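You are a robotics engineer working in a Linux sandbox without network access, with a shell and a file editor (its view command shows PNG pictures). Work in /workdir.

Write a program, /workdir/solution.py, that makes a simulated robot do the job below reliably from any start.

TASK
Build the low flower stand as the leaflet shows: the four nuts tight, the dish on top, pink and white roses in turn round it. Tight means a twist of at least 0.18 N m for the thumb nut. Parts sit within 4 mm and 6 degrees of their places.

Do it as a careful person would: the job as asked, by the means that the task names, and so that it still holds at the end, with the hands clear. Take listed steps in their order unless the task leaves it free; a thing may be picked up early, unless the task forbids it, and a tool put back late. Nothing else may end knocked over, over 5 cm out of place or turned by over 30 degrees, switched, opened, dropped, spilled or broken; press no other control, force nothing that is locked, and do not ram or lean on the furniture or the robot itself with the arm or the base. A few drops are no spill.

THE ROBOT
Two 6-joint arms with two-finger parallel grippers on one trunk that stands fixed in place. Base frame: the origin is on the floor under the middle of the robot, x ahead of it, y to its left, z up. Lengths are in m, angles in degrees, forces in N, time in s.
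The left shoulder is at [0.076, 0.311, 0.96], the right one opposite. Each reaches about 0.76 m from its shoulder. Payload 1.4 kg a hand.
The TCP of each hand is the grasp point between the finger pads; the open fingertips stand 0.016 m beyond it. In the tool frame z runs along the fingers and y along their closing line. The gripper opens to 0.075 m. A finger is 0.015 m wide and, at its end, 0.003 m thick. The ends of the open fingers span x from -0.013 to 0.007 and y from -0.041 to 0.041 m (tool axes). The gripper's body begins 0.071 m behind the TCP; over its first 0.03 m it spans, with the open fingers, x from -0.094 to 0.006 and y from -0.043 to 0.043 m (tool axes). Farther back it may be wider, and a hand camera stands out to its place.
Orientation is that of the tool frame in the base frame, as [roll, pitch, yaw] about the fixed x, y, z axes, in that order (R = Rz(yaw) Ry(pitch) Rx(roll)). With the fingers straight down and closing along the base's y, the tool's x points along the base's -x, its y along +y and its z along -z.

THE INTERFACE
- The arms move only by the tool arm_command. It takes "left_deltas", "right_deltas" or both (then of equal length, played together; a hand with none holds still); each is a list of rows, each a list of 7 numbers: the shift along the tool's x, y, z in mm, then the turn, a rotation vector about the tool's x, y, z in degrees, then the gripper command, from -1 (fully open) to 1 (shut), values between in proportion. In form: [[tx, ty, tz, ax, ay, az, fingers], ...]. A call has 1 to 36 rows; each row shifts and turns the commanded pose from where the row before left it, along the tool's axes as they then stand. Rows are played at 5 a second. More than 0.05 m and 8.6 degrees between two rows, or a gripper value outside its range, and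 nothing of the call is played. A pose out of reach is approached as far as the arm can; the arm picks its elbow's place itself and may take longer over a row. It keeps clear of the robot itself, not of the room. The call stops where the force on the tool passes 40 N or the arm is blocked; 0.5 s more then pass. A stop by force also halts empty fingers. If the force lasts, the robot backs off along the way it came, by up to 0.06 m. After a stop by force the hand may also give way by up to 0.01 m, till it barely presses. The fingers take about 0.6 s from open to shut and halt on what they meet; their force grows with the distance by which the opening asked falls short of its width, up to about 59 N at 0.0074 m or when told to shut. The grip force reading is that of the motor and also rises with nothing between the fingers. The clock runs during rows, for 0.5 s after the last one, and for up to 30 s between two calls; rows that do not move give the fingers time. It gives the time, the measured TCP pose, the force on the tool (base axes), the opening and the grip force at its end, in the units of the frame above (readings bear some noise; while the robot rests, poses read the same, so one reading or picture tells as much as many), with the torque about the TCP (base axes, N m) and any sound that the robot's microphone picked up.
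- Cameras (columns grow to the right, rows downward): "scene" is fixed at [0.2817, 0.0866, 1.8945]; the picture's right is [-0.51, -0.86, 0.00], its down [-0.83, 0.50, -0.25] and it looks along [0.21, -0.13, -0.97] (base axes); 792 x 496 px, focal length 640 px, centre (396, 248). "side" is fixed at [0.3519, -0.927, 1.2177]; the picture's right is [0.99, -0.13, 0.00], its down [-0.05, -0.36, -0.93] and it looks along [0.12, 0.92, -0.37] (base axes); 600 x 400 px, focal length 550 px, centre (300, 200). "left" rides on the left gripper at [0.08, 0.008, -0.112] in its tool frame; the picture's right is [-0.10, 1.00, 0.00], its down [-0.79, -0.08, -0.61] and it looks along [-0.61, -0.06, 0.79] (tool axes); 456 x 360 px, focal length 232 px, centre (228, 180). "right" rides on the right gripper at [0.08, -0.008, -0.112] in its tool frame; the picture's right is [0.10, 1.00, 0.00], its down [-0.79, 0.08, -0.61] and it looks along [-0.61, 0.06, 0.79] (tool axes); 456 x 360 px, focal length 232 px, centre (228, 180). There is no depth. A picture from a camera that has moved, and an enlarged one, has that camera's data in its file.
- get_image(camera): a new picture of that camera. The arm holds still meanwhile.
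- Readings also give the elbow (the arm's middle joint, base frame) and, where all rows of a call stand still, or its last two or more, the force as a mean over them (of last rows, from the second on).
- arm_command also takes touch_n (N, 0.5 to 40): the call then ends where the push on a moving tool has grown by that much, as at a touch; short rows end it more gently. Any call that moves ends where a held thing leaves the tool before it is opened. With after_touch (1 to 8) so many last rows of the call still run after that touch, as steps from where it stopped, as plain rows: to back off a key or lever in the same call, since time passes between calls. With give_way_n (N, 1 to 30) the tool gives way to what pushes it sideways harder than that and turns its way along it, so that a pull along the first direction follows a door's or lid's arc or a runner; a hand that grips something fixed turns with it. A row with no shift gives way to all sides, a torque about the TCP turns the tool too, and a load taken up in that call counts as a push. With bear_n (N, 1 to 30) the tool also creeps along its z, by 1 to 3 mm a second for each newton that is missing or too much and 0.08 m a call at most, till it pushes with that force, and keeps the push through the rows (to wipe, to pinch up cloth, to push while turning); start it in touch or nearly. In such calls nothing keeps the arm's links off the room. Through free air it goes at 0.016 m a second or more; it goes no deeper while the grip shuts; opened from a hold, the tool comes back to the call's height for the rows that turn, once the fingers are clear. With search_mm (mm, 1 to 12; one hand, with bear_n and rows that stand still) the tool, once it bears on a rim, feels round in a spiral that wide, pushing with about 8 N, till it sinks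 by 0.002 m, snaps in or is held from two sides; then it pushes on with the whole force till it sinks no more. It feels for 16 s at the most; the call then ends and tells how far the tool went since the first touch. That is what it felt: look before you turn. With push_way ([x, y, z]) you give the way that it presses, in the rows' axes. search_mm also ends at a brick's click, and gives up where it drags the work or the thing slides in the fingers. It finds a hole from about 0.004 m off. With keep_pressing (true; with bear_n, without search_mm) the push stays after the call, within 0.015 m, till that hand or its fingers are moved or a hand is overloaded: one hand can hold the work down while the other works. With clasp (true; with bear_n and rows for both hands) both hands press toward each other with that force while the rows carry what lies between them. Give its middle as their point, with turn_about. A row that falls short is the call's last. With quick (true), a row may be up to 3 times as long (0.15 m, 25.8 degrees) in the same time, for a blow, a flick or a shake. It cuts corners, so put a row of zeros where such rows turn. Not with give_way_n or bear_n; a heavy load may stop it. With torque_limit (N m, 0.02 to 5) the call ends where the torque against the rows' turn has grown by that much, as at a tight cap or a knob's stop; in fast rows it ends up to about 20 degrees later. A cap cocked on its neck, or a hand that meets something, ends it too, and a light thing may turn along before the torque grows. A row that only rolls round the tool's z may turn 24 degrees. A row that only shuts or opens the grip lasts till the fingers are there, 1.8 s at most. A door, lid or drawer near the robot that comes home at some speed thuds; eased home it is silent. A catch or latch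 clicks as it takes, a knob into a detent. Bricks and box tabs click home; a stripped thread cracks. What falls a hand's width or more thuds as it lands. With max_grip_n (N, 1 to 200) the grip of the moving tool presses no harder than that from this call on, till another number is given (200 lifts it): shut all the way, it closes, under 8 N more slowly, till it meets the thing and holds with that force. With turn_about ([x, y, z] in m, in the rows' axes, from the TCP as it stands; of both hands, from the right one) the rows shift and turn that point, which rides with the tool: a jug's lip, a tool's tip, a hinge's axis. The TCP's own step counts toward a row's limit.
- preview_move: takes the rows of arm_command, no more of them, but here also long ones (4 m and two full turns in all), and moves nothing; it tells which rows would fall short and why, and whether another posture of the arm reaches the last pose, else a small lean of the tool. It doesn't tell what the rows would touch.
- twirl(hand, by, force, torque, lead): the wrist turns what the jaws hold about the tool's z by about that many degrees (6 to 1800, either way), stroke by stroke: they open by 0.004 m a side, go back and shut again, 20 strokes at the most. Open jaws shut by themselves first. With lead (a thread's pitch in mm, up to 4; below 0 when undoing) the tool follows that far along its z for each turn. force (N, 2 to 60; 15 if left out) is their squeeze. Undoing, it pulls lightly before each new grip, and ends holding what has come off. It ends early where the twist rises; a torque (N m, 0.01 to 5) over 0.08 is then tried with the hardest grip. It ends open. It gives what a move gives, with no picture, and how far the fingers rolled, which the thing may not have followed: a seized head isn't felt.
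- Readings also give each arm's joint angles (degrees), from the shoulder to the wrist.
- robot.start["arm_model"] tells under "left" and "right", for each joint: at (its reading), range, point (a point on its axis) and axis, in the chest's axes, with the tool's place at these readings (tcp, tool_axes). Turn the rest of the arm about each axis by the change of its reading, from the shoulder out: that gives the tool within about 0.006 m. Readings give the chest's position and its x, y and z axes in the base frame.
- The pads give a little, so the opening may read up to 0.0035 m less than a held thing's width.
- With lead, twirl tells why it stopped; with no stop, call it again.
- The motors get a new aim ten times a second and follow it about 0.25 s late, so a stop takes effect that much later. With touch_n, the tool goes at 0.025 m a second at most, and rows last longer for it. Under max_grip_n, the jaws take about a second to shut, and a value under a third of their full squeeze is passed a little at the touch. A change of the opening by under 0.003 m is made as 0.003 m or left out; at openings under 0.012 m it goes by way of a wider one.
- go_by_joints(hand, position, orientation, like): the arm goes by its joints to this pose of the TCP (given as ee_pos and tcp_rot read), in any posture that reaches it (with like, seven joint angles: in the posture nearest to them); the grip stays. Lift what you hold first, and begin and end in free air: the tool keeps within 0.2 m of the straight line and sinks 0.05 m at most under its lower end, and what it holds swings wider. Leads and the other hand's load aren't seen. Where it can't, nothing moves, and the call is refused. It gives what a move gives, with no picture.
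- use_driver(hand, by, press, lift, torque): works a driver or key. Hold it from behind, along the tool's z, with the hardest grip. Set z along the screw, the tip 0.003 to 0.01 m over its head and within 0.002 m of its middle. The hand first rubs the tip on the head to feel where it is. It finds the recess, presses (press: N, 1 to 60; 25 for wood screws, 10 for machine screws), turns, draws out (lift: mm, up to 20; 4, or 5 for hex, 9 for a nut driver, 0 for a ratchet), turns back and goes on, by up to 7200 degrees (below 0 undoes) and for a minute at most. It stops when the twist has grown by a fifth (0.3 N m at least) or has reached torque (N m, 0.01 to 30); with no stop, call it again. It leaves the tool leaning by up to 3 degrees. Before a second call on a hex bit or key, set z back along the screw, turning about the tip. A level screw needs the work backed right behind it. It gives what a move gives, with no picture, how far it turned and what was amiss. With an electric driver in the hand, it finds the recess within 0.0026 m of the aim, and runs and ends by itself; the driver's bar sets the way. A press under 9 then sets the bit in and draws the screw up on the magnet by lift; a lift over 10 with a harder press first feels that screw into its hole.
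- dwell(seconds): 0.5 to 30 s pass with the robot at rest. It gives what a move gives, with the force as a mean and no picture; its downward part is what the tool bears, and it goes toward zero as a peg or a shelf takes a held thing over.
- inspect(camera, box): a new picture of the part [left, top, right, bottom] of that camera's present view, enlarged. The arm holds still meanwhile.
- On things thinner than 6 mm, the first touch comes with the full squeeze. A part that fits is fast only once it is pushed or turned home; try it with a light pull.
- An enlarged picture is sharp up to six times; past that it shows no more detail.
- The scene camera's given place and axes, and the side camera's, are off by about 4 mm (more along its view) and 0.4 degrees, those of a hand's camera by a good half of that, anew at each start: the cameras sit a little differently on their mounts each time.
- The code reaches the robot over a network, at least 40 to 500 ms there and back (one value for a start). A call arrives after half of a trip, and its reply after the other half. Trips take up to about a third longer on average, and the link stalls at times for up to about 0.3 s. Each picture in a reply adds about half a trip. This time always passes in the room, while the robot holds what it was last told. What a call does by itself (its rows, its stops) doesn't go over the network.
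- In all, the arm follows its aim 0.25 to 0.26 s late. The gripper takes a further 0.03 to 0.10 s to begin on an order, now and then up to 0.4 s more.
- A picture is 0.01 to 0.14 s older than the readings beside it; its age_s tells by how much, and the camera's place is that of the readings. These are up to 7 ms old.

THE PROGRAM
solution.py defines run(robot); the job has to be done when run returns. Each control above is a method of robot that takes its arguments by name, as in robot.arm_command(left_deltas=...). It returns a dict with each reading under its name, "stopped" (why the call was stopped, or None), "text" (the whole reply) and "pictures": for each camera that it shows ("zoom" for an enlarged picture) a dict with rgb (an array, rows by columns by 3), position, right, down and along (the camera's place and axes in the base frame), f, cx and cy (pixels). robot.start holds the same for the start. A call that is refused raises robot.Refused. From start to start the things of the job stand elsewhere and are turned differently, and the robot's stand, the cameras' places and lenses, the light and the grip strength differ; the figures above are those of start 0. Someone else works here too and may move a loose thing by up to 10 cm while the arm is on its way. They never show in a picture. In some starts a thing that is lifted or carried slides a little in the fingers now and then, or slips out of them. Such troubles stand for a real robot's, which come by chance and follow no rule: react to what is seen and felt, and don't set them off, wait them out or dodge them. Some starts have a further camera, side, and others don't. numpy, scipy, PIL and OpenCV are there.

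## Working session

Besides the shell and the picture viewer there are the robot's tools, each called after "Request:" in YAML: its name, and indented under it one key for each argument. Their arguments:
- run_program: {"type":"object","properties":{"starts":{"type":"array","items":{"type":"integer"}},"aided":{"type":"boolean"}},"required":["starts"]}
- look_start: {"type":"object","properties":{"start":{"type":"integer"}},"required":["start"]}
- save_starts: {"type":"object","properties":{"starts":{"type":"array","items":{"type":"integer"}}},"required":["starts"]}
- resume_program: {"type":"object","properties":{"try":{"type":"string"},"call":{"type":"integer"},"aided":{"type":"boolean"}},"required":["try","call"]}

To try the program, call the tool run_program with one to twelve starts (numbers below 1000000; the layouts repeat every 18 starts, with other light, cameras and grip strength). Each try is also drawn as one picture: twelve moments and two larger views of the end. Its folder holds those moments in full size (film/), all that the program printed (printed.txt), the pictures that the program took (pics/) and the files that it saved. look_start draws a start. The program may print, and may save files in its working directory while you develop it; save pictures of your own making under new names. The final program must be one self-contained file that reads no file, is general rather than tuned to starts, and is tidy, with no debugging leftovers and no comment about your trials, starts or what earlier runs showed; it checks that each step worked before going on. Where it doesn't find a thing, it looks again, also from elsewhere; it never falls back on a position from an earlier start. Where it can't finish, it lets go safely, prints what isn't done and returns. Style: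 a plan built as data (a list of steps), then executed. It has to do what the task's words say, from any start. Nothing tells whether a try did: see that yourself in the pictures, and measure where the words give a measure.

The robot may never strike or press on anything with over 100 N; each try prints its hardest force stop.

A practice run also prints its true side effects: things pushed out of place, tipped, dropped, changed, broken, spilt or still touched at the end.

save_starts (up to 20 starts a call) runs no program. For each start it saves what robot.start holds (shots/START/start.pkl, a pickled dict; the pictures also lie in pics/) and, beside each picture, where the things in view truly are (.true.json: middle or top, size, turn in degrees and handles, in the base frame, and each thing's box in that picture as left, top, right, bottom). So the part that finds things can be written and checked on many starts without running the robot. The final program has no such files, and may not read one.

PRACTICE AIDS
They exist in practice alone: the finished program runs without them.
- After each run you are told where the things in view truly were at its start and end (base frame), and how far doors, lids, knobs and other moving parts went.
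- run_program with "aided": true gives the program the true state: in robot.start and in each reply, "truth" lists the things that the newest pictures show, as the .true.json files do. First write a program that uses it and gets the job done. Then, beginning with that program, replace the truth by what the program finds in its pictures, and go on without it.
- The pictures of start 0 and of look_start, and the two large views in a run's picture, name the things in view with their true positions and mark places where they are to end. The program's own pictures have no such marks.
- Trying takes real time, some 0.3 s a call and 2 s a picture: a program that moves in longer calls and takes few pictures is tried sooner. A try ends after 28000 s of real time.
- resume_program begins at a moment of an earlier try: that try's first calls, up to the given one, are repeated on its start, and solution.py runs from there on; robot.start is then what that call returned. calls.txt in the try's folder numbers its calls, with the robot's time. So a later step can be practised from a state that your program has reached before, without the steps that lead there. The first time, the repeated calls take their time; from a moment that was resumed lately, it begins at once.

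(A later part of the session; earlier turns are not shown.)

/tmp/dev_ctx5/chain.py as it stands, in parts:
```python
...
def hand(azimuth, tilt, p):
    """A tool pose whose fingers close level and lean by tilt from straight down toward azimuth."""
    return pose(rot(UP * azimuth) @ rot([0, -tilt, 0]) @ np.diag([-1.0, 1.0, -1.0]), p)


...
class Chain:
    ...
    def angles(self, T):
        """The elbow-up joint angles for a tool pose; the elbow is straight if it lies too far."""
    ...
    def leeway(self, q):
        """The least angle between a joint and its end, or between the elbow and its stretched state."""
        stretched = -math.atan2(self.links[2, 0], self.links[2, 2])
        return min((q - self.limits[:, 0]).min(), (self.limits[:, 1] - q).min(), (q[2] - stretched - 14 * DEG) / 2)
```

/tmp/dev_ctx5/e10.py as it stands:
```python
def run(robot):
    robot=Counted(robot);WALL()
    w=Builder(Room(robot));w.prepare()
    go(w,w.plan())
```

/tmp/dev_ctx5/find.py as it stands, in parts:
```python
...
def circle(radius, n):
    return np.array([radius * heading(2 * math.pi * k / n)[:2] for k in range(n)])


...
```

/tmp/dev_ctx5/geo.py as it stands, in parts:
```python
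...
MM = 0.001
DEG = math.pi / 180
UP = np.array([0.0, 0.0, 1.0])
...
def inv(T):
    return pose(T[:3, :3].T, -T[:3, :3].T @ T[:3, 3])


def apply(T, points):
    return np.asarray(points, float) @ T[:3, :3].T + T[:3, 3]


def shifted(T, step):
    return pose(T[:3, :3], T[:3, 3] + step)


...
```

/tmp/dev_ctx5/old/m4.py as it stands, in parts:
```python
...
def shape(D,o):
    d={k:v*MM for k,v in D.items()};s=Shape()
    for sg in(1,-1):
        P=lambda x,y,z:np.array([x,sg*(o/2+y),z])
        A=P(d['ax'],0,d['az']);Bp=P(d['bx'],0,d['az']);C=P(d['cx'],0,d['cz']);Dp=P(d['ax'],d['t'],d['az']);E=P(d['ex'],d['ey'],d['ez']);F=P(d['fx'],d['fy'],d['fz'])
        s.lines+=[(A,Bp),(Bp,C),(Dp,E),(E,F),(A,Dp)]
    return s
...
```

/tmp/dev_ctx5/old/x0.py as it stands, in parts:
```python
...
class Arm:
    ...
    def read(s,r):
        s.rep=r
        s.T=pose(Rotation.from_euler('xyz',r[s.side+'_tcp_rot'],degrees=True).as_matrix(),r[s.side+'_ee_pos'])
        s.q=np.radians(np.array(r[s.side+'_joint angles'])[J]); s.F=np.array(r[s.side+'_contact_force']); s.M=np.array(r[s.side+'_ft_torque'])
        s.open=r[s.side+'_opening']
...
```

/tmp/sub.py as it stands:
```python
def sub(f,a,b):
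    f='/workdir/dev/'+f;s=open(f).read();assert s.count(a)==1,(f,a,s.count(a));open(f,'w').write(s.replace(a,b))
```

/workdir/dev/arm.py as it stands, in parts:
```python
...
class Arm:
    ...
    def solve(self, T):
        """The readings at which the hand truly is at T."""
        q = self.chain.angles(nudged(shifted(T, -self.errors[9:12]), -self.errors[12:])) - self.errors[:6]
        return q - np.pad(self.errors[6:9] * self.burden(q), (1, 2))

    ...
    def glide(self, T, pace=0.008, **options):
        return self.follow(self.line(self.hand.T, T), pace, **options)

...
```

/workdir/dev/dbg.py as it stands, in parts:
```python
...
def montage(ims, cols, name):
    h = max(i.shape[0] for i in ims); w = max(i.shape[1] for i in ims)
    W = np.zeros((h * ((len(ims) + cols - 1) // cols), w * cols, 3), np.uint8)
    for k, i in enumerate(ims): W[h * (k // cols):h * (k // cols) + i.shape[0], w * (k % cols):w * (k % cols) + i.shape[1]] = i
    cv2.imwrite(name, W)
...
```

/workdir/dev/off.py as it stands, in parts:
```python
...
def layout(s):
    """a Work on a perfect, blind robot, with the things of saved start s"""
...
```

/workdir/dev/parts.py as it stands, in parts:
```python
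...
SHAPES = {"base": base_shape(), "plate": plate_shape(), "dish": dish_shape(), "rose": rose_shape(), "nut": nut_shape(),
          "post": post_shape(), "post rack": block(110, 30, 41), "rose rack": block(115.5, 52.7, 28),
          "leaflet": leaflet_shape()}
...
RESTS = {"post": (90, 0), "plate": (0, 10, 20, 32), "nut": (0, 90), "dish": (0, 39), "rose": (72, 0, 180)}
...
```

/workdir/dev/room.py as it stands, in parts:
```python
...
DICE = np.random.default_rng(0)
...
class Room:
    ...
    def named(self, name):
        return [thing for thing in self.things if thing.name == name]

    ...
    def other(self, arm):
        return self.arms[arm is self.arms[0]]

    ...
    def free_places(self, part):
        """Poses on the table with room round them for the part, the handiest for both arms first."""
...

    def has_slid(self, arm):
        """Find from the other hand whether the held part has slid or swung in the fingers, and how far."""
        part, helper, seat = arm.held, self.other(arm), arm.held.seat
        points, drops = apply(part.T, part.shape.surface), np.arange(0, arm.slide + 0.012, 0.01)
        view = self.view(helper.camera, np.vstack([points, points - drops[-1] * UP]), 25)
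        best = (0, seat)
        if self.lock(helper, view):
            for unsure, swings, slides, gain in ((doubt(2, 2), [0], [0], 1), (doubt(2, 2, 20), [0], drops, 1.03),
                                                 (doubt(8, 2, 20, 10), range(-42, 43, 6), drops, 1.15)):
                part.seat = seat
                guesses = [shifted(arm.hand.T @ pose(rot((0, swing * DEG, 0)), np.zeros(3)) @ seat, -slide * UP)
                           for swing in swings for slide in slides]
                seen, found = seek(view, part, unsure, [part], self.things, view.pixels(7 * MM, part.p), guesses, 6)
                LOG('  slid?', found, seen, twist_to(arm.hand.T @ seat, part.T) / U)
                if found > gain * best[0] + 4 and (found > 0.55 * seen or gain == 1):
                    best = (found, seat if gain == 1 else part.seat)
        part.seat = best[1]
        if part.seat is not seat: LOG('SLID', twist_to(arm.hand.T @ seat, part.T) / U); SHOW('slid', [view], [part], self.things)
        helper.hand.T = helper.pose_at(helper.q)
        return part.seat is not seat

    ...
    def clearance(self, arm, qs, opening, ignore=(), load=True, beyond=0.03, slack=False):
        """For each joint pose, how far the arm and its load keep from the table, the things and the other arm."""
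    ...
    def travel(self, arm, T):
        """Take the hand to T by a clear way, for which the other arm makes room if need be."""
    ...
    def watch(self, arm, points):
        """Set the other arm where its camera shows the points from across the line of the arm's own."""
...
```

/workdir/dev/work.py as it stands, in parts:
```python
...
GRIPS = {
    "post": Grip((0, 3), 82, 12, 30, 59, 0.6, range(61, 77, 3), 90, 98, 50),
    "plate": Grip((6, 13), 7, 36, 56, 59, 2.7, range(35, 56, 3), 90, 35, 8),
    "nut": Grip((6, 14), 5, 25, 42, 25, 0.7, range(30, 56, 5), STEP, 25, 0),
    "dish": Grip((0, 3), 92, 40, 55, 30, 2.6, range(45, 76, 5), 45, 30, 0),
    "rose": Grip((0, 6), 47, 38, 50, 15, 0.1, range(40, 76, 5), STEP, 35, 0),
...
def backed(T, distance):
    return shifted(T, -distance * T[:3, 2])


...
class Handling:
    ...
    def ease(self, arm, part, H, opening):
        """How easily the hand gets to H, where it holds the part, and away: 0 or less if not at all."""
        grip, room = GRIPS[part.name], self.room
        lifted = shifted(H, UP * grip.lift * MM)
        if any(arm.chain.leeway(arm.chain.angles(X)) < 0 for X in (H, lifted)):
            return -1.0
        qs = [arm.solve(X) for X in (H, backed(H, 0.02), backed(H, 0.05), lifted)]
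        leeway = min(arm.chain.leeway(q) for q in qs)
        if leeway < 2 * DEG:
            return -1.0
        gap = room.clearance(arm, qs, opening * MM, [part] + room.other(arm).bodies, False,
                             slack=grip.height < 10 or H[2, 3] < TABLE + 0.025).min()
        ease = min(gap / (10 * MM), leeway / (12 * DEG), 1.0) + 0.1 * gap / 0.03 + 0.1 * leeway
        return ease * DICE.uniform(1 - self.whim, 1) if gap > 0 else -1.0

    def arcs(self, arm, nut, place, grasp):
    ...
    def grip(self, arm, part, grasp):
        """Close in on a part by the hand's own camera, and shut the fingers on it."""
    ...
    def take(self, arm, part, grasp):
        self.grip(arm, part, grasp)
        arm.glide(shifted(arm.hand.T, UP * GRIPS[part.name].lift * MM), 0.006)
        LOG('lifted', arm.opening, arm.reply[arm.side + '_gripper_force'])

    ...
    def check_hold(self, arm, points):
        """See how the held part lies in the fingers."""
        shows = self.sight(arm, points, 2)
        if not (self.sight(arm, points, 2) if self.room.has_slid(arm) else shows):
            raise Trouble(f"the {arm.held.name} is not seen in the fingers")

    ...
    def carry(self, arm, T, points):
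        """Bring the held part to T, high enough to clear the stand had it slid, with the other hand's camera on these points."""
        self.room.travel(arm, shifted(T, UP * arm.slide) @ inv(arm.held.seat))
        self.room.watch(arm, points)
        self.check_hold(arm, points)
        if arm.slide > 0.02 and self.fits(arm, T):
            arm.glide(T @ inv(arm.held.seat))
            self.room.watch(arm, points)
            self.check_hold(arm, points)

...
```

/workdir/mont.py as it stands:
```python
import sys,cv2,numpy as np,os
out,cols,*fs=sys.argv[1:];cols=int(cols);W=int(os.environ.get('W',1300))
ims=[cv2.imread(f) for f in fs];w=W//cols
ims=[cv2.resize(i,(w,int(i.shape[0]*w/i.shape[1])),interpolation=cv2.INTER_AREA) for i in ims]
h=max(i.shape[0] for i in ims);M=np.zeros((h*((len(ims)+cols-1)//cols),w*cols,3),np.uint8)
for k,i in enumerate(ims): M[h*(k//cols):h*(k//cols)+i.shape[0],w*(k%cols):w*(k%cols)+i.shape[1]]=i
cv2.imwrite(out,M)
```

```bash
cd /workdir; sed -n 320,630p dev/work.py
```

```text
    @property
    def base(self):
        return self.room.named("base")[0]

    def loose(self, name, tint=None):
        """The parts of a kind that are not yet in the stand."""
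        return [part for part in self.room.named(name) if self.base not in part.lineage() and part.tint == tint]

    def fitted(self, name, place):
        """The part of that kind that the stand has at this place, or None."""
        return next((part for part in self.room.family(self.base) if part.name == name and norm(part.p - place[:3, 3]) < 0.015), None)

    def on_base(self, offset):
        return self.base.T @ upright(offset)

    def leave(self, arm, holder, goal, points):
        """Let go of the part, and see that it stays at its goal."""
        room, part = self.room, arm.held
        self.let_go(arm, holder)
        part.T = goal
        seen, found = tally(room.look([arm, room.other(arm)], points, {part: doubt(1.0, 1.0)}), body=part)
        LOG('left', part.name, found, seen)
        if found < 0.3 * seen or not self.sits(part, goal, 1.5):
            part.ride(None)
            raise Trouble(f"the {part.name} has not stayed in its place")
        part.T = spun(goal, wrap(yaw_of(part.T) - yaw_of(goal)) / DEG * (part.name == "dish"))

    def take_stock(self):
        """Find the things, and how the hands and their cameras truly lie."""
        room = self.room
        for arm in room.arms:
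            room.park(arm)
            room.find_fingers(arm)
        room.survey()
        for arm in room.arms:
            room.calibrate(arm)
        self.sockets = sorted(SOCKETS, key=lambda socket: -norm(apply(self.base.T, socket)[:2]))

    def fit_post(self, number):
        """Set a post's lowest corner into the socket, push it into the socket's corner, and stand it up there."""
        place = self.on_base(self.sockets[number] + UP * SOCKET_FLOOR)
        if self.fitted("post", place):
            return
        arm, goal = self.fetch(self.loose("post"), place)
        post, mouth = arm.held, shifted(goal, UP * (SOCKET_TOP - SOCKET_FLOOR))
        points = around(mouth[:3, 3], 0.02, -0.02, 0.06)
        self.carry(arm, shifted(mouth, UP * 0.015), points)

        def leaning(corner, inside, lean, height):
            R = rot(np.cross(UP, unit(corner)) * lean * DEG)
            return pose(R @ mouth[:3, :3], mouth[:3, 3] + (corner * (6 - inside) + UP * height - R @ corner * 6) * MM)

        corners = sorted((mouth[:3, :3] @ (a, b, 0) for a, b in CORNERS), key=lambda way: way @ arm.hand.T[:3, 2])
        for corner in [way for way in corners if self.fits(arm, leaning(way, 3, 10, 2))][:2] * 2:
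            self.hover(arm, leaning(corner, 3, 10, 3), points, 1.5 * MM)
            self.press(arm, [(leaning(corner, 3, 10, -1), -1.5 * s * UP) for s in (0.3, 0.6, 1, 1, 1)]
                       + [(leaning(corner, 3 - 3 * s, 10, -2), 1.3 * s * corner - 1.5 * UP) for s in (0.2, 0.4, 0.6, 0.8, 1, 1, 1, 1)]
                       + [(leaning(corner, 0, 10 - 10 * s, -3), (1.3 - 0.5 * s) * corner - (1.5 + s) * UP) for s in np.linspace(0.1, 1, 10)]
                       + [(leaning(corner, 0, 0, -5), s * corner - 2.5 * UP) for s in (0.55, 0.3, 0, 0, 0)])
            miss = twist_to(mouth, post.T)
            LOG('entered', miss / U)
            if miss[2] < -5 * MM and norm(miss[:2]) < 4.5 * MM:
                self.sink(arm, goal, 4)
                if self.sight(arm, points) and self.sits(post, goal):
                    return self.leave(arm, self.base, goal, points)
            self.raise_to(arm, shifted(mouth, UP * 0.014), points)
        raise Trouble("the post does not go into its socket")

    def lay_plate(self):
        place = self.on_base(UP * (SOCKET_FLOOR + SHOULDER))
        if not self.fitted("plate", place):
            arm, goal = self.fetch(self.loose("plate"), place)
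            points = around(goal[:3, 3], 0.085, -0.04, 0.03)
            self.carry(arm, shifted(goal, UP * 0.026), points)
            self.lower(arm, goal, STUD_TIP - SHOULDER, points, 3)
            self.leave(arm, self.base, goal, points)

    def start_nut(self, place):
        """Set a nut on its stud and give it its first turn. Returns the arm, which is still round the nut."""
        arm, goal = self.fetch(self.loose("nut"), shifted(place, UP * THREAD))
        nut, points = arm.held, around(place[:3, 3], 0.03, -0.02, 0.03)
        self.carry(arm, shifted(goal, UP * 0.02), points)
        self.lower(arm, goal, STUD_TIP - SHOULDER - PLATE_TOP - THREAD, points, 1.5)
        grasp = inv(nut.seat)
        path = self.swing(arm, goal, grasp, 0, -max(self.arcs(arm, nut, goal, grasp)[0], STEP))
        self.make_room(arm, path)
        arm.follow(path, force=-1.5 * UP)
        arm.release(self.base)
        nut.T = goal
        return arm

    def swing(self, arm, T, grasp, start, end):
        return [arm.solve(spun(T, azimuth) @ grasp) for azimuth in np.linspace(start, end, int(abs(end - start) / 8) + 2)]

    def make_room(self, arm, path):
        if self.room.clearance(arm, path, 46 * MM, self.room.things, False).min() < 15 * MM:
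            self.room.park(self.room.other(arm))

    def nut_height(self, arm, nut, place):
        """How far the nut stands above its seat."""
        nut.T, helper = upright((*place[:2, 3], nut.p[2])), self.room.other(arm)
        for unsure in (1.5, 4):
            counts = self.room.look([arm] + [helper] * (not self.room.parked(helper)), around(place[:3, 3], 0.04, -0.03, 0.03),
                                    {nut: doubt(unsure / 3, 1, unsure)})
            seen, found = tally(counts, body=nut)
            LOG('height', twist_to(place, nut.T)[:5] / U[:5], seen, found)
            if found > max(10, 0.4 * seen):
                return nut.p[2] - place[2, 3]
        nut.ride(None)
        raise Trouble("the nut is not seen on its stud")

    def best_stroke(self, arms, nut, place):
        """The longest stroke on a nut: its arc, arm, grasp and first pose."""
        grip, level, strokes = GRIPS["nut"]._replace(pinch=(5, 15)), shifted(place, UP * 1 * MM), []
        for arm, tilt in itertools.product(arms, grip.tilts):
            arcs = self.arcs(arm, nut, level, hold(grip, 0, tilt))
            strokes.append((arcs.max(), arm, hold(grip, 0, tilt), spun(level, AZIMUTHS[np.argmax(arcs)])))
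        return max(strokes, key=lambda stroke: stroke[0])

    def screw_nut(self, number):
        """Run a nut down in light strokes, and tighten it with the hardest grip."""
        room, place = self.room, self.on_base(self.sockets[number] + UP * (SOCKET_FLOOR + SHOULDER + PLATE_TOP))
        starter = None if self.fitted("nut", place) else self.start_nut(place)
        nut = self.fitted("nut", place)
        arc, arm, grasp, start = self.best_stroke(room.arms, nut, place)
        if starter and self.best_stroke([starter], nut, place)[0] >= 0.7 * arc:
            arc, arm, grasp, start = self.best_stroke([starter], nut, place)
        LOG('arc', arm.side, round(math.atan2(-grasp[2, 0], -grasp[2, 2]) / DEG), round(wrap(yaw_of(start)) / DEG), arc)
        if arc < 3 * STEP:
            raise Trouble("no hand has room to turn the nut")
        if arm is not starter or arm.hand.T[2, 0] > -0.3:
            self.withdraw()
            arm.open_to(46 * MM)
            room.travel(arm, backed(start @ grasp, 0.04))
            self.nut_height(arm, nut, place)
            arm.glide(start @ grasp)
        self.make_room(arm, self.swing(arm, start, grasp, 0, -arc))
        height = nut.p[2] - place[2, 3]
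        for stroke in range(int(10 * 360 / arc)):
            if stroke % 4 == 3:
                height = self.nut_height(arm, nut, place)
            arm.open_to(46 * MM, later=True)
            ahead = apply(inv(start), arm.hand.p + arm.hand.T[:3, 2])
            path = self.swing(arm, start, grasp, (math.atan2(ahead[1], ahead[0]) / DEG - 90) % -360 + 90, 0)
            arm.follow(path, 0.06, quick=True, max_grip_n=200)
            LOG('back', twist_to(arm.pose_at(path[-1]), arm.hand.T) / U, arm.trim / DEG)
            arm.learn_trim(path[-1])
            arm.get_in_step(anyway=norm(arm.hand.p - arm.pose_at(path[-1])[:3, 3]) > 7 * MM)
            if height > 0.2 * MM:
                turn, starting = min(arc, 360 * height / PITCH), height > THREAD - 1 * MM
                arm.open_to((GRIPS["nut"].width - 2.5) * MM, later=True)
                path = self.swing(arm, start, grasp, 0, -turn)
                arm.follow(path, 0.033 if starting else 0.05, force=-(1.5 if starting else 0.3) * UP, quick=not starting)
                LOG('stroke', stroke, twist_to(arm.pose_at(path[-1]), arm.hand.T) / U, arm.wrench, arm.opening, arm.reply[arm.side + '_gripper_force'])
                height -= PITCH * turn / 360
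                nut.T = shifted(place, UP * max(height, 0))
            elif self.tighten(arm, self.swing(arm, start, grasp, 0, -arc)):
                break
        else:
            raise Trouble("the nut does not get tight")
        arm.open_to(46 * MM)
        arm.glide(backed(arm.hand.T, 0.05))
        if abs(self.nut_height(arm, nut, place)) > 1.5 * MM:
            raise Trouble("the nut is not down on the plate")
        nut.T = place

    def tighten(self, arm, path):
        """Turn along the path bit by bit with the hardest grip. Returns whether the twist has shown the nut tight."""
        arm.open_to(0, later=True)
        twists = []
        for q in path[1:]:
            if arm.play([q + arm.offset(q)]):
                return False
            LOG('  twist', arm.wrench, twist_to(arm.pose_at(q), arm.hand.T) / U, arm.opening)
            if arm.wrench[5] > TIGHT:
                arm.shiver(q, size=1.0, rows=6)
                LOG('  shivered', arm.wrench, twist_to(arm.pose_at(q), arm.hand.T) / U)
                twists.append(arm.wrench[5])
                if max(twists) > TIGHT or sum(twist > FAIRLY_TIGHT for twist in twists) > 1:
                    return True
        return False

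    def set_dish(self):
        plate = self.room.named("plate")[0]
        place = plate.T @ upright(UP * PLATE_TOP)
        if not self.fitted("dish", place):
            arm, goal = self.fetch(self.loose("dish"), place)
            points = around(goal[:3, 3], 0.075, -0.01, 0.09)
            self.carry(arm, shifted(goal, UP * 0.036), points)
            self.lower(arm, goal, BOSS_TOP - PLATE_TOP, points, 3)
            self.leave(arm, plate, goal, points)

    def square_dish(self):
        """The dish's pose, turned by whole holes to where its axes come nearest to the base's."""
        dish = self.room.named("dish")[0]
        return spun(dish.T, 45 * round(wrap(yaw_of(self.base.T) - yaw_of(dish.T)) / (45 * DEG)))

    def rose_place(self, number):
        return self.square_dish() @ upright(HOLES[number] + UP * (FOAM - STEM_DEPTH))

    def plant_rose(self, tint, number):
        room, dish = self.room, self.room.named("dish")[0]
        if not self.fitted("rose", self.rose_place(number)):
            arm, goal = self.fetch(self.loose("rose", tint), self.rose_place(number))
            seat, points = inv(dish.T) @ goal, around(goal[:3, 3], 0.04, 0.01, 0.09)
            self.carry(arm, shifted(goal, UP * (STEM_DEPTH + 0.012)), points)
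            room.look([arm, room.other(arm)], around(dish.p, 0.085, -0.02, 0.09), {dish: doubt(0.5, 1.0, 0.01, 0.01)})
            LOG('dish', dish.p, wrap(yaw_of(dish.T) - yaw_of(self.base.T), 45 * DEG) / DEG)
            self.lower(arm, dish.T @ seat, STEM_DEPTH, points, 2)
            self.leave(arm, dish, dish.T @ seat, points)

    def check_top(self):
        """Look the top over from both hands. Set in anew a rose that doesn't sit, and turn the dish true."""
        room, dish = self.room, self.room.named("dish")[0]
        points = around(dish.p, 0.085, -0.02, 0.1)
        for _ in range(4):
            for tint, number in ROSES:
                self.plant_rose(tint, number)
            for arm in room.arms:
                room.glance(arm, dish.p + UP * 0.03, 32, 0.3)
            seen, found = tally(room.look(room.arms, points, {dish: doubt(0.5, 2, 0.01, 0.01)}), body=dish)
            if found < max(40, 0.4 * seen):
                raise Trouble("the dish is not seen on the plate")
            seats = {rose: rose.seat for rose in room.named("rose")}
            counts = room.look(room.arms, points, {rose: doubt(1, 1, 2) for rose in seats})
            for rose, seat in seats.items():
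                seen, found = tally(counts, body=rose)
                LOG('top rose', found, seen)
                if seen > 25 and (found < 0.2 * seen or not self.sits(rose, dish.T @ seat, 2)):
                    rose.ride(None)
                else:
                    rose.seat = seat
            error = wrap(yaw_of(self.base.T) - yaw_of(self.square_dish())) / DEG
            LOG('top', error)
            if not all(rose.holder for rose in seats):
                room.review()
            elif abs(error) > 2:
                self.turn_dish(spun(dish.T, error), points)
            else:
                return
        raise Trouble("the top does not come right")

    def turn_dish(self, goal, points):
        """Turn the dish on its boss by the flower in its middle."""
        dish, plate = self.room.named("dish")[0], self.room.named("plate")[0]
        ease, grasp, arm, _ = self.handiest([dish], goal)
        if ease <= 0:
            raise Trouble("no hand has room to turn the dish")
        self.grip(arm, dish, grasp)
        arm.load = 0.0
        arm.shiver(arm.solve(upright(dish.p, yaw_of(goal)) @ inv(dish.seat)))
        self.let_go(arm, plate)
        dish.T = goal

    def do(self, action, *details):
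        """Do a step; where it goes wrong, clear the view, look round and try another way. Returns whether it is done."""
        for attempt in range(6):
            self.whim = min(0.2 * attempt, 0.6)
            try:
                if attempt:
                    self.withdraw()
                if self.sockets:
                    self.room.review()
                if attempt == 3 and self.holding():
                    self.relay([self.holding().held])
                action(self, *details)
                return True
            except (Trouble, self.room.robot.Refused, ValueError) as trouble:
                LOG('TROUBLE', trouble, '' if isinstance(trouble, Trouble) else __import__('traceback').format_exc())
                print("Trouble:", trouble)
        return False

    def clear_away(self):
        """Set down what is still in a hand, and park both."""
        self.withdraw()
        if self.holding():
            self.relay([self.holding().held])
            self.withdraw()


ROSES = [("pink", number) for number in (0, 2, 4, 6)] + [("white", number) for number in (1, 3, 5, 7)]
PLAN = [
    ("finding the things", Builder.take_stock),
    *[(f"post {number + 1}", Builder.fit_post, number) for number in range(4)],
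    ("the plate", Builder.lay_plate),
    *[(f"nut {number + 1}", Builder.screw_nut, number) for number in range(4)],
    ("the dish", Builder.set_dish),
    *[(f"the {tint} rose in hole {number + 1}", Builder.plant_rose, tint, number) for tint, number in ROSES],
    ("the last check", Builder.check_top),
]


def run(robot):
    builder = Builder(Room(robot))
    undone = list(itertools.dropwhile(lambda step: builder.do(*step[1:]), PLAN))
    for thing in builder.room.things:
        thing.lost = False
    if not builder.do(Builder.clear_away):
        print("The hands are not clear.")
    print("Not done: " + ", ".join(step[0] for step in undone) if undone else "The flower stand is built.")
```

```bash
cd /workdir; cat dev/dbg.py dev/off.py dev/e10.py /tmp/t3.py /tmp/sub.py
```

```text
def overlay(view, targets, bodies, scale=1, flip=False):
    im = cv2.resize(view.rgb.astype(np.uint8), None, fx=scale, fy=scale, interpolation=cv2.INTER_CUBIC)[:, :, ::-1].copy()
    for b in targets:
        P, W = view.outline(b, bodies)
        if not len(P): continue
        px, n, _, _ = view.trace(b, P, W)
        off, sure = view.find_edges(px, n, 1.0)
        for u, o, s in zip(px, off, sure):
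            c = (255, 0, 0) if abs(o) < 1 and s > .2 else (255, 0, 255)
            cv2.circle(im, tuple(int(v) for v in ((u + .5) * scale - .5) * 16), 16, c, -1, cv2.LINE_AA, 4)
    return im[::-1, ::-1] if flip else im
def montage(ims, cols, name):
    h = max(i.shape[0] for i in ims); w = max(i.shape[1] for i in ims)
    W = np.zeros((h * ((len(ims) + cols - 1) // cols), w * cols, 3), np.uint8)
    for k, i in enumerate(ims): W[h * (k // cols):h * (k // cols) + i.shape[0], w * (k % cols):w * (k % cols) + i.shape[1]] = i
    cv2.imwrite(name, W)
import pickle, time
np.set_printoptions(precision=2, suppress=True, linewidth=220)
U = np.array([MM] * 3 + [DEG] * 3)
_log = []; _n = [0]; CALLS = [0]; CLOCK = [0]
def WALL(): LOG('wall', time.strftime('%H:%M:%S'), time.process_time())
def LOG(*a):
    if not _log: _log.append(open('log.txt', 'w'))
    print('[%d %.0f]' % (CALLS[0], CLOCK[0]), *a, file=_log[0], flush=True)
def SHOW(name, views, targets, bodies=None):
    _n[0] += 1
    if not SHOWING[0]: return
    ims = [overlay(v, targets, targets if bodies is None else bodies, 2 if v.size[0] < 500 else 1, v.size[0] < 500) for v in views]
    montage(ims, min(len(ims), 2 if len(ims) < 5 else 3), 'd%03d_%s.jpg' % (_n[0], name))
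class Counted:
    def __init__(s, r): s._r = r; s.start = r.start; s.Refused = r.Refused
    def __getattr__(s, k):
        if k.startswith('_'): raise AttributeError(k)
        def f(**kw):
            CALLS[0] += 1
            r = getattr(s._r, k)(**kw)
            if k in ('inspect', 'get_image'): TAPE.append({n: dict(p, rgb=cv2.imencode('.png', np.asarray(p['rgb']))[1]) for n, p in r['pictures'].items()})
            CLOCK[0] = r.get('clock', CLOCK[0])
            extra = {a: b for a, b in r.items() if not a.startswith(('left_', 'right_', 'chest', 'clock', 'text', 'pictures', 'stopped', 'truth')) and 'allow a turn' not in a and 'times; it' not in a and a != 'taken' and a != 'stops so far'}
            if r.get('stops so far', 0) != STOPS[0] and 'clock' in r: STOPS[0] = r.get('stops so far', 0); LOG('  text', k, r['text'][:300])
            if r.get('stopped') or extra: LOG('  !!', k, r.get('stopped'), extra)
            return r
        return f
KEEP = []; STOPS = [0]; SHOWING = [1]
def keep(name, view, room):
    KEEP.append(dict(name=name, rgb=view.rgb.astype(np.uint8), f=view.f, cx=view.centre[0] + .5, cy=view.centre[1] + .5, cam=view.camera.T, things=[(t.name, t.T) for t in room.things], hands=[(a.hand.T, a.opening) for a in room.arms]))
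    pickle.dump(KEEP, open('keep.pkl', 'wb'))
    cv2.imwrite('k%03d_%s.png' % (len(KEEP), name), view.rgb.astype(np.uint8)[::-1, ::-1, ::-1] if view.size[0] < 500 else view.rgb.astype(np.uint8)[:, :, ::-1])
import io
OWN = ('Builder', 'Work', 'Room', 'Arm', 'Body', 'View', 'Chain', 'Shape', 'Counted')
class _P(pickle.Pickler):
    def persistent_id(s, o):
        if type(o).__name__ in ('Counted', 'Fake'): return 'ROBOT'
        if type(o).__name__ == 'Shape':
            for n, sh in SHAPES.items():
                if sh is o: return 'shape:' + n
        return o.__name__ if isinstance(o, type) and o.__name__ in OWN else None
    def reducer_override(s, o):
        if type(o).__name__ in OWN:
            d = {k: v for k, v in o.__dict__.items() if k not in ('views', 'reply', 'surface')}
            if 'earlier' in d: d['earlier'] = [None if e is None else e.astype(np.uint8) for e in d['earlier']]
            if type(o).__name__ == 'View': d.update(rgb=None, smooth=None, maps=None)
            return (object.__new__, (type(o),), d)
        return NotImplemented
def dumps(o):
    f = io.BytesIO(); _P(f).dump(o); return f.getvalue()
def loads(b, robot):
    class Un(pickle.Unpickler):
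        def persistent_load(s, n): return robot if n == 'ROBOT' else SHAPES[n[6:]] if n.startswith('shape:') else globals()[n]
    return Un(io.BytesIO(b)).load()
def checkpoint(w, note=''):
    open('ck%d.pkl' % CALLS[0], 'wb').write(dumps(w)); LOG('CHECKPOINT', note)
def restore(robot, run, call):
    import glob
    CALLS[0] = call
    return loads(open(glob.glob('/workdir/runs/%s*/ck%d.pkl' % (run, call))[0], 'rb').read(), robot)
TAPE = []
def taped(f):
    def g(*a, **k):
        e = a[0].earlier; a[0].earlier = []; state = dumps((a, k)); a[0].earlier = e; TAPE.clear()
        try: return f(*a, **k)
        finally: pickle.dump((f.__name__, state, list(TAPE)), open('lk%d.pkl' % CALLS[0], 'wb'))
    return g
Room.look = taped(Room.look); Room.has_slid = taped(Room.has_slid)
class Stop(Exception): pass
def go(w,steps,finish=True):
    for name,*step in steps:
        checkpoint(w,name);t=CLOCK[0]
        if w.do(*step): LOG('DONE',name,round(CLOCK[0]-t))
        else:
            LOG('FAILED',name);print('FAILED',name);checkpoint(w,'failed');break
    for t in w.room.things: t.lost=False
    if finish: w.do(Builder.clear_away)
    checkpoint(w,'end');WALL()
"""offline helpers: exec(open('/workdir/dev/off.py').read())"""
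import runpy,os,json,glob,sys
os.chdir('/tmp')
exec(compile(open('/workdir/solution.py').read(),'/workdir/solution.py','exec'))
def start(s): return pickle.load(open('/workdir/shots/%d/start.pkl'%s,'rb'))
class Fake:
    class Refused(Exception): pass
    def __init__(s,st):
        s.start=st;s.t=0;s.op={a:.075 for a in('left','right')};s.width=0;s.rows=0
        s.T={a:pose(Rotation.from_euler('xyz',st[a+'_tcp_rot'],degrees=True).as_matrix(),st[a+'_ee_pos']) for a in('left','right')}
    def reply(s):
        r=dict(clock=s.t,stopped=None,text='',pictures={})
        for a,T in s.T.items(): r.update({a+'_ee_pos':T[:3,3].copy(),a+'_tcp_rot':Rotation.from_matrix(T[:3,:3]).as_euler('xyz',degrees=True),a+'_opening':s.op[a],a+'_contact_force':[0,0,0],a+'_ft_torque':[0,0,0],a+'_gripper_force':0})
        return r
    def arm_command(s,**k):
        for a in s.T:
            for r in k.get(a+'_deltas',[]):
                r=np.array(r);m=3 if k.get("quick") else 1;assert norm(r[:3])<=50*m and norm(r[3:6])<=8.6*m and abs(r[6])<=1
                s.T[a]=s.T[a]@pose(rot(r[3:6]*DEG),r[:3]*MM);s.t+=.2;s.op[a]=max((1-r[6])/2*.075,s.width)
        s.t+=.8;return s.reply()
    def go_by_joints(s,hand,position,orientation):
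        s.T[hand]=pose(Rotation.from_euler('xyz',orientation,degrees=True).as_matrix(),position);s.t+=1;return s.reply()
    def dwell(s,seconds): s.t+=seconds;return s.reply()
    def get_image(s,camera): return dict(pictures=s.start['pictures'])
class Tape:
    def __init__(s,t): s.t=list(t)
    def inspect(s,**k): return dict(pictures={n:dict(p,rgb=cv2.imdecode(p['rgb'],1)) for n,p in s.t.pop(0).items()})
    get_image=inspect
def untape(run,call):
    name,state,tape=pickle.load(open(glob.glob('/workdir/runs/%s*/lk%d.pkl'%(run,call))[0],'rb'))
    a,k=loads(state,Tape(tape));return name,a,k
def layout(s):
    """a Work on a perfect, blind robot, with the things of saved start s"""
    fake=Fake(start(s));w=Builder(Room(fake));room=w.room;f='/tmp/lay%d.pkl'%s
    if not os.path.exists(f):
        v=room.view(room.scene);tr=json.load(open(glob.glob('/workdir/shots/%d/pics/*scene.true.json'%s)[0]))
        tr=tr if isinstance(tr,list) else next(x for x in tr.values() if isinstance(x,list))
        get=lambda n:np.array([t['centre'] for t in tr if n in t['name']]);turn=lambda n:next(t['yaw'] for t in tr if n in t['name'])*DEG
        def put(n,p,yaw): t=room.add(n);t.T=upright((p[0],p[1],TABLE),yaw);return t
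        put('dish',get('dish')[0],turn('dish')+math.pi/2);put('plate',get('plate')[0],turn('plate'));put('post rack',get('post').mean(0),turn('post')+math.pi/2);put('rose rack',get('rose').mean(0),turn('rose'))
        for p in get('nut'): put('nut',p,0)
        b=room.add('base')
        if not room.find(b,v,norm(GRID-[.55,.02])<.07): b.T=upright((.54,0,TABLE));print('base guessed',s)
        while len(room.named('nut'))<4:
            n=room.add('nut')
            if not room.find(n,v): n.T=upright((.3+.06*(len(room.named('nut'))-3),.42,TABLE));print('nut guessed',s)
        if not room.find(room.add('leaflet'),v,(norm(GRID)>norm(b.p[:2]))&(norm(GRID-b.p[:2])<.45)): room.things.pop();print('no leaflet',s)
        pickle.dump([(t.name,t.T) for t in room.things if not t.holder],open(f,'wb'));room.things=[]
    for n,T in pickle.load(open(f,'rb')): room.add(n).T=T
    for i,r in enumerate(room.named('rose')): r.tint='pink' if sum(o.p[0]<r.p[0] for o in room.named('rose') if norm(o.p-r.p)<.065 and abs((inv(r.T)@o.T)[1,3])>.04) else 'white'
    room.tabletop=ConvexHull(np.vstack([apply(t.T, t.shape.surface)[:, :2] for t in room.marks()])).equations
    w.sockets=sorted(SOCKETS,key=lambda k:-norm(apply(w.base.T,k)[:2]))
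    return w,fake
def blind():
    def look(self,arms,points=None,free=None):
        r=getattr(self.robot,"_r",self.robot);r.t+=.7*len(arms);return {(None,t):(200,200) for t in self.things}
    Room.look=look;Room.find_fingers=lambda s,a:True;Room.has_slid=lambda s,a:False
    Handling.sits=lambda s,p,g,l=1:True
    Arm.bear=lambda s,steps,point,dither=1,**k:s.play([s.solve(shifted(T,UP*f[2]*.0005))+s.offset(s.q) for T,f in steps],**k)
    grip=Handling.grip;R=lambda s:getattr(s.room.robot,"_r",s.room.robot)
    def gr(self,arm,part,g): R(self).width=(GRIPS[part.name].width-.5)*MM;grip(self,arm,part,g)
    Handling.grip=gr
    tg=Builder.tighten
    Builder.tighten=lambda s,a,p:tg(s,a,p[:4]) or True
    Builder.nut_height=lambda s,a,n,p:n.p[2]-p[2,3]
    def review(s):
        for t in s.things:
            if t.lost:
                t.lost=False;l=min(RESTS[t.name][:2],key=lambda l:abs(l-lean_of(t.T)/DEG));b=math.atan2(t.T[1,2],t.T[0,2]) if l else yaw_of(t.T)
                t.T=t.shape.rested(rot(UP*b)@rot((0,l*DEG,0)),np.append(apply(t.T,t.shape.bounds[0])[:2],TABLE))
    Room.review=review
    Arm.offset=lambda s,q,force=0:s.trim
def run(robot):
    robot=Counted(robot);WALL()
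    go(Builder(Room(robot)),PLAN)
exec(open('/workdir/dev/off.py').read())
blind();checkpoint=lambda *a:0
os.makedirs('/tmp/o%s'%sys.argv[1],exist_ok=True);os.chdir('/tmp/o%s'%sys.argv[1])
for s in map(int,sys.argv[1:]):
    w,f=layout(s);LOG('START',s);t0=time.time()
    w.room.park_both();go(w,PLAN[1:]);print(s,round(f.t),round(time.time()-t0),flush=True)
print(''.join(l for l in open('log.txt') if 'FAIL' in l or 'TROU' in l or 'RELAY' in l or 'START' in l or 'Error' in l))
def sub(f,a,b):
    f='/workdir/dev/'+f;s=open(f).read();assert s.count(a)==1,(f,a,s.count(a));open(f,'w').write(s.replace(a,b))
```

```bash
cd /workdir; export OMP_NUM_THREADS=1; cat > /tmp/ed1.py <<'EOF'
exec(open('/tmp/sub.py').read())
sub('work.py','range(61, 77, 3), 90, 98, 50)','range(61, 77, 3), 90, 51, 50)')
sub('work.py','''        lifted = shifted(H, UP * grip.lift * MM)
        if any(arm.chain.leeway(arm.chain.angles(X)) < 0 for X in (H, lifted)):
            return -1.0
        qs = [arm.solve(X) for X in (H, backed(H, 0.02), backed(H, 0.05), lifted)]
''','''        halfway, lifted, highest = (shifted(H, UP * rise * MM) for rise in (grip.lift / 2, grip.lift, grip.lift + grip.slide))
        if any(arm.chain.leeway(arm.chain.angles(X)) < 0 for X in (H, lifted)):
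            return -1.0
        qs = [arm.solve(X) for X in (H, backed(H, 0.02), backed(H, 0.05), halfway, lifted)]
''')
sub('work.py','''        return ease * DICE.uniform(1 - self.whim, 1) if gap > 0 else -1.0
''','''        ease *= 1 if arm.chain.leeway(arm.solve(highest)) > 2 * DEG else 0.7
        return ease * DICE.uniform(1 - self.whim, 1) if gap > 0 else -1.0

    def headroom(self, arm, H):
        """How far the hand can rise straight from H, up to the length by which its part may slide."""
        rises = np.linspace(0, GRIPS[arm.held.name].slide * MM, 6)
        qs = [arm.solve(shifted(H, UP * rise)) for rise in rises[1:]]
        gaps = self.room.clearance(arm, qs, arm.opening, self.room.other(arm).bodies, False)
        return rises[np.argmin([arm.chain.leeway(q) > 2 * DEG and gap > 4 * MM for q, gap in zip(qs, gaps)] + [False])]
''')
sub('work.py','''        arm.glide(shifted(arm.hand.T, UP * GRIPS[part.name].lift * MM), 0.006)
''','''        lifted = shifted(arm.hand.T, UP * GRIPS[part.name].lift * MM)
        arm.glide(shifted(lifted, UP * self.headroom(arm, lifted)), 0.006)
''')
sub('work.py','''        self.room.travel(arm, shifted(T, UP * arm.slide) @ inv(arm.held.seat))
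        self.room.watch(arm, points)
''','''        arm.slide = self.headroom(arm, T @ inv(arm.held.seat))
        self.room.travel(arm, shifted(T, UP * arm.slide) @ inv(arm.held.seat))
        self.room.watch(arm, points)
''')
sub('work.py','self.room.has_slid(arm)','self.room.has_slid(arm, GRIPS[arm.held.name].slide * MM)')
sub('room.py','def has_slid(self, arm):','def has_slid(self, arm, reach):')
sub('room.py','np.arange(0, arm.slide + 0.012, 0.01)','np.arange(0, reach + 0.012, 0.01)')
sub('off.py','Room.has_slid=lambda s,a:False','Room.has_slid=lambda s,a,r:False')
EOF
python /tmp/ed1.py; ./mk.sh work.py e10.py; cat > /tmp/t6.py <<'EOF'
exec(open('/workdir/dev/off.py').read())
import matplotlib; matplotlib.use('Agg')
import matplotlib.pyplot as plt
fig,ax=plt.subplots(2,3,figsize=(18,11))
for a,s in zip(ax.flat,(0,3,5,9,14,16)):
    w,f=layout(s);r=w.room
    for t in r.things:
        P=apply(t.T,t.shape.surface);a.plot(-P[:,1],P[:,0],'.',ms=1)
    for arm in r.arms: a.plot(-arm.chain.origin[1],arm.chain.origin[0],'ko')
    a.set_aspect('equal');a.set_title(str(s));a.grid()
    print(s,{n:(round(SHAPES[n].size,3),len(r.free_places(r.named(n)[0]))) for n in RESTS})
plt.tight_layout();plt.savefig('/tmp/lay.png',dpi=70)
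EOF
python /tmp/t6.py
```

```text
Traceback (most recent call last):
  File "/tmp/t6.py", line 2, in <module>
    import matplotlib; matplotlib.use('Agg')
    ^^^^^^^^^^^^^^^^^
ModuleNotFoundError: No module named 'matplotlib'
```

```bash
cd /workdir; export OMP_NUM_THREADS=1; cat > /tmp/t6.py <<'EOF'
exec(open('/workdir/dev/off.py').read())
ims=[]
for s in (0,3,5,9,14,16):
    w,f=layout(s);r=w.room;im=np.full((500,600,3),255,np.uint8)
    px=lambda p:(int(300-p[1]*450),int(480-p[0]*450))
    for t in r.things:
        for p in apply(t.T,t.shape.surface): cv2.circle(im,px(p),1,(100,100,100),-1)
    for arm in r.arms: cv2.circle(im,px(arm.chain.origin),5,(0,0,0),-1)
    for n,c in (('post',(0,0,255)),('plate',(255,0,0)),('nut',(0,200,0))):
        for T in r.free_places(r.named(n)[0]): cv2.circle(im,px(T[:3,3]),{'post':7,'plate':5,'nut':2}[n],c,1)
    cv2.putText(im,str(s),(10,30),0,1,(0,0,0));ims.append(im)
    print(s,{n:(round(SHAPES[n].size,3),len(r.free_places(r.named(n)[0]))) for n in RESTS})
montage(ims,3,'/tmp/lay.png')
EOF
python /tmp/t6.py; W=1500 python mont.py /tmp/m.png 3 shots/{0,3,5,9,14,16}/pics/*scene.png
```

```text
0 {'post': (np.float64(0.092), 0), 'plate': (np.float64(0.114), 0), 'nut': (np.float64(0.017), 19), 'dish': (np.float64(0.079), 7), 'rose': (np.float64(0.03), 15)}
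3 {'post': (np.float64(0.092), 0), 'plate': (np.float64(0.114), 0), 'nut': (np.float64(0.017), 10), 'dish': (np.float64(0.079), 1), 'rose': (np.float64(0.03), 7)}
5 {'post': (np.float64(0.092), 0), 'plate': (np.float64(0.114), 0), 'nut': (np.float64(0.017), 22), 'dish': (np.float64(0.079), 6), 'rose': (np.float64(0.03), 18)}
9 {'post': (np.float64(0.092), 0), 'plate': (np.float64(0.114), 0), 'nut': (np.float64(0.017), 18), 'dish': (np.float64(0.079), 4), 'rose': (np.float64(0.03), 13)}
14 {'post': (np.float64(0.092), 0), 'plate': (np.float64(0.114), 0), 'nut': (np.float64(0.017), 8), 'dish': (np.float64(0.079), 4), 'rose': (np.float64(0.03), 6)}
16 {'post': (np.float64(0.092), 0), 'plate': (np.float64(0.114), 0), 'nut': (np.float64(0.017), 16), 'dish': (np.float64(0.079), 0), 'rose': (np.float64(0.03), 13)}
```

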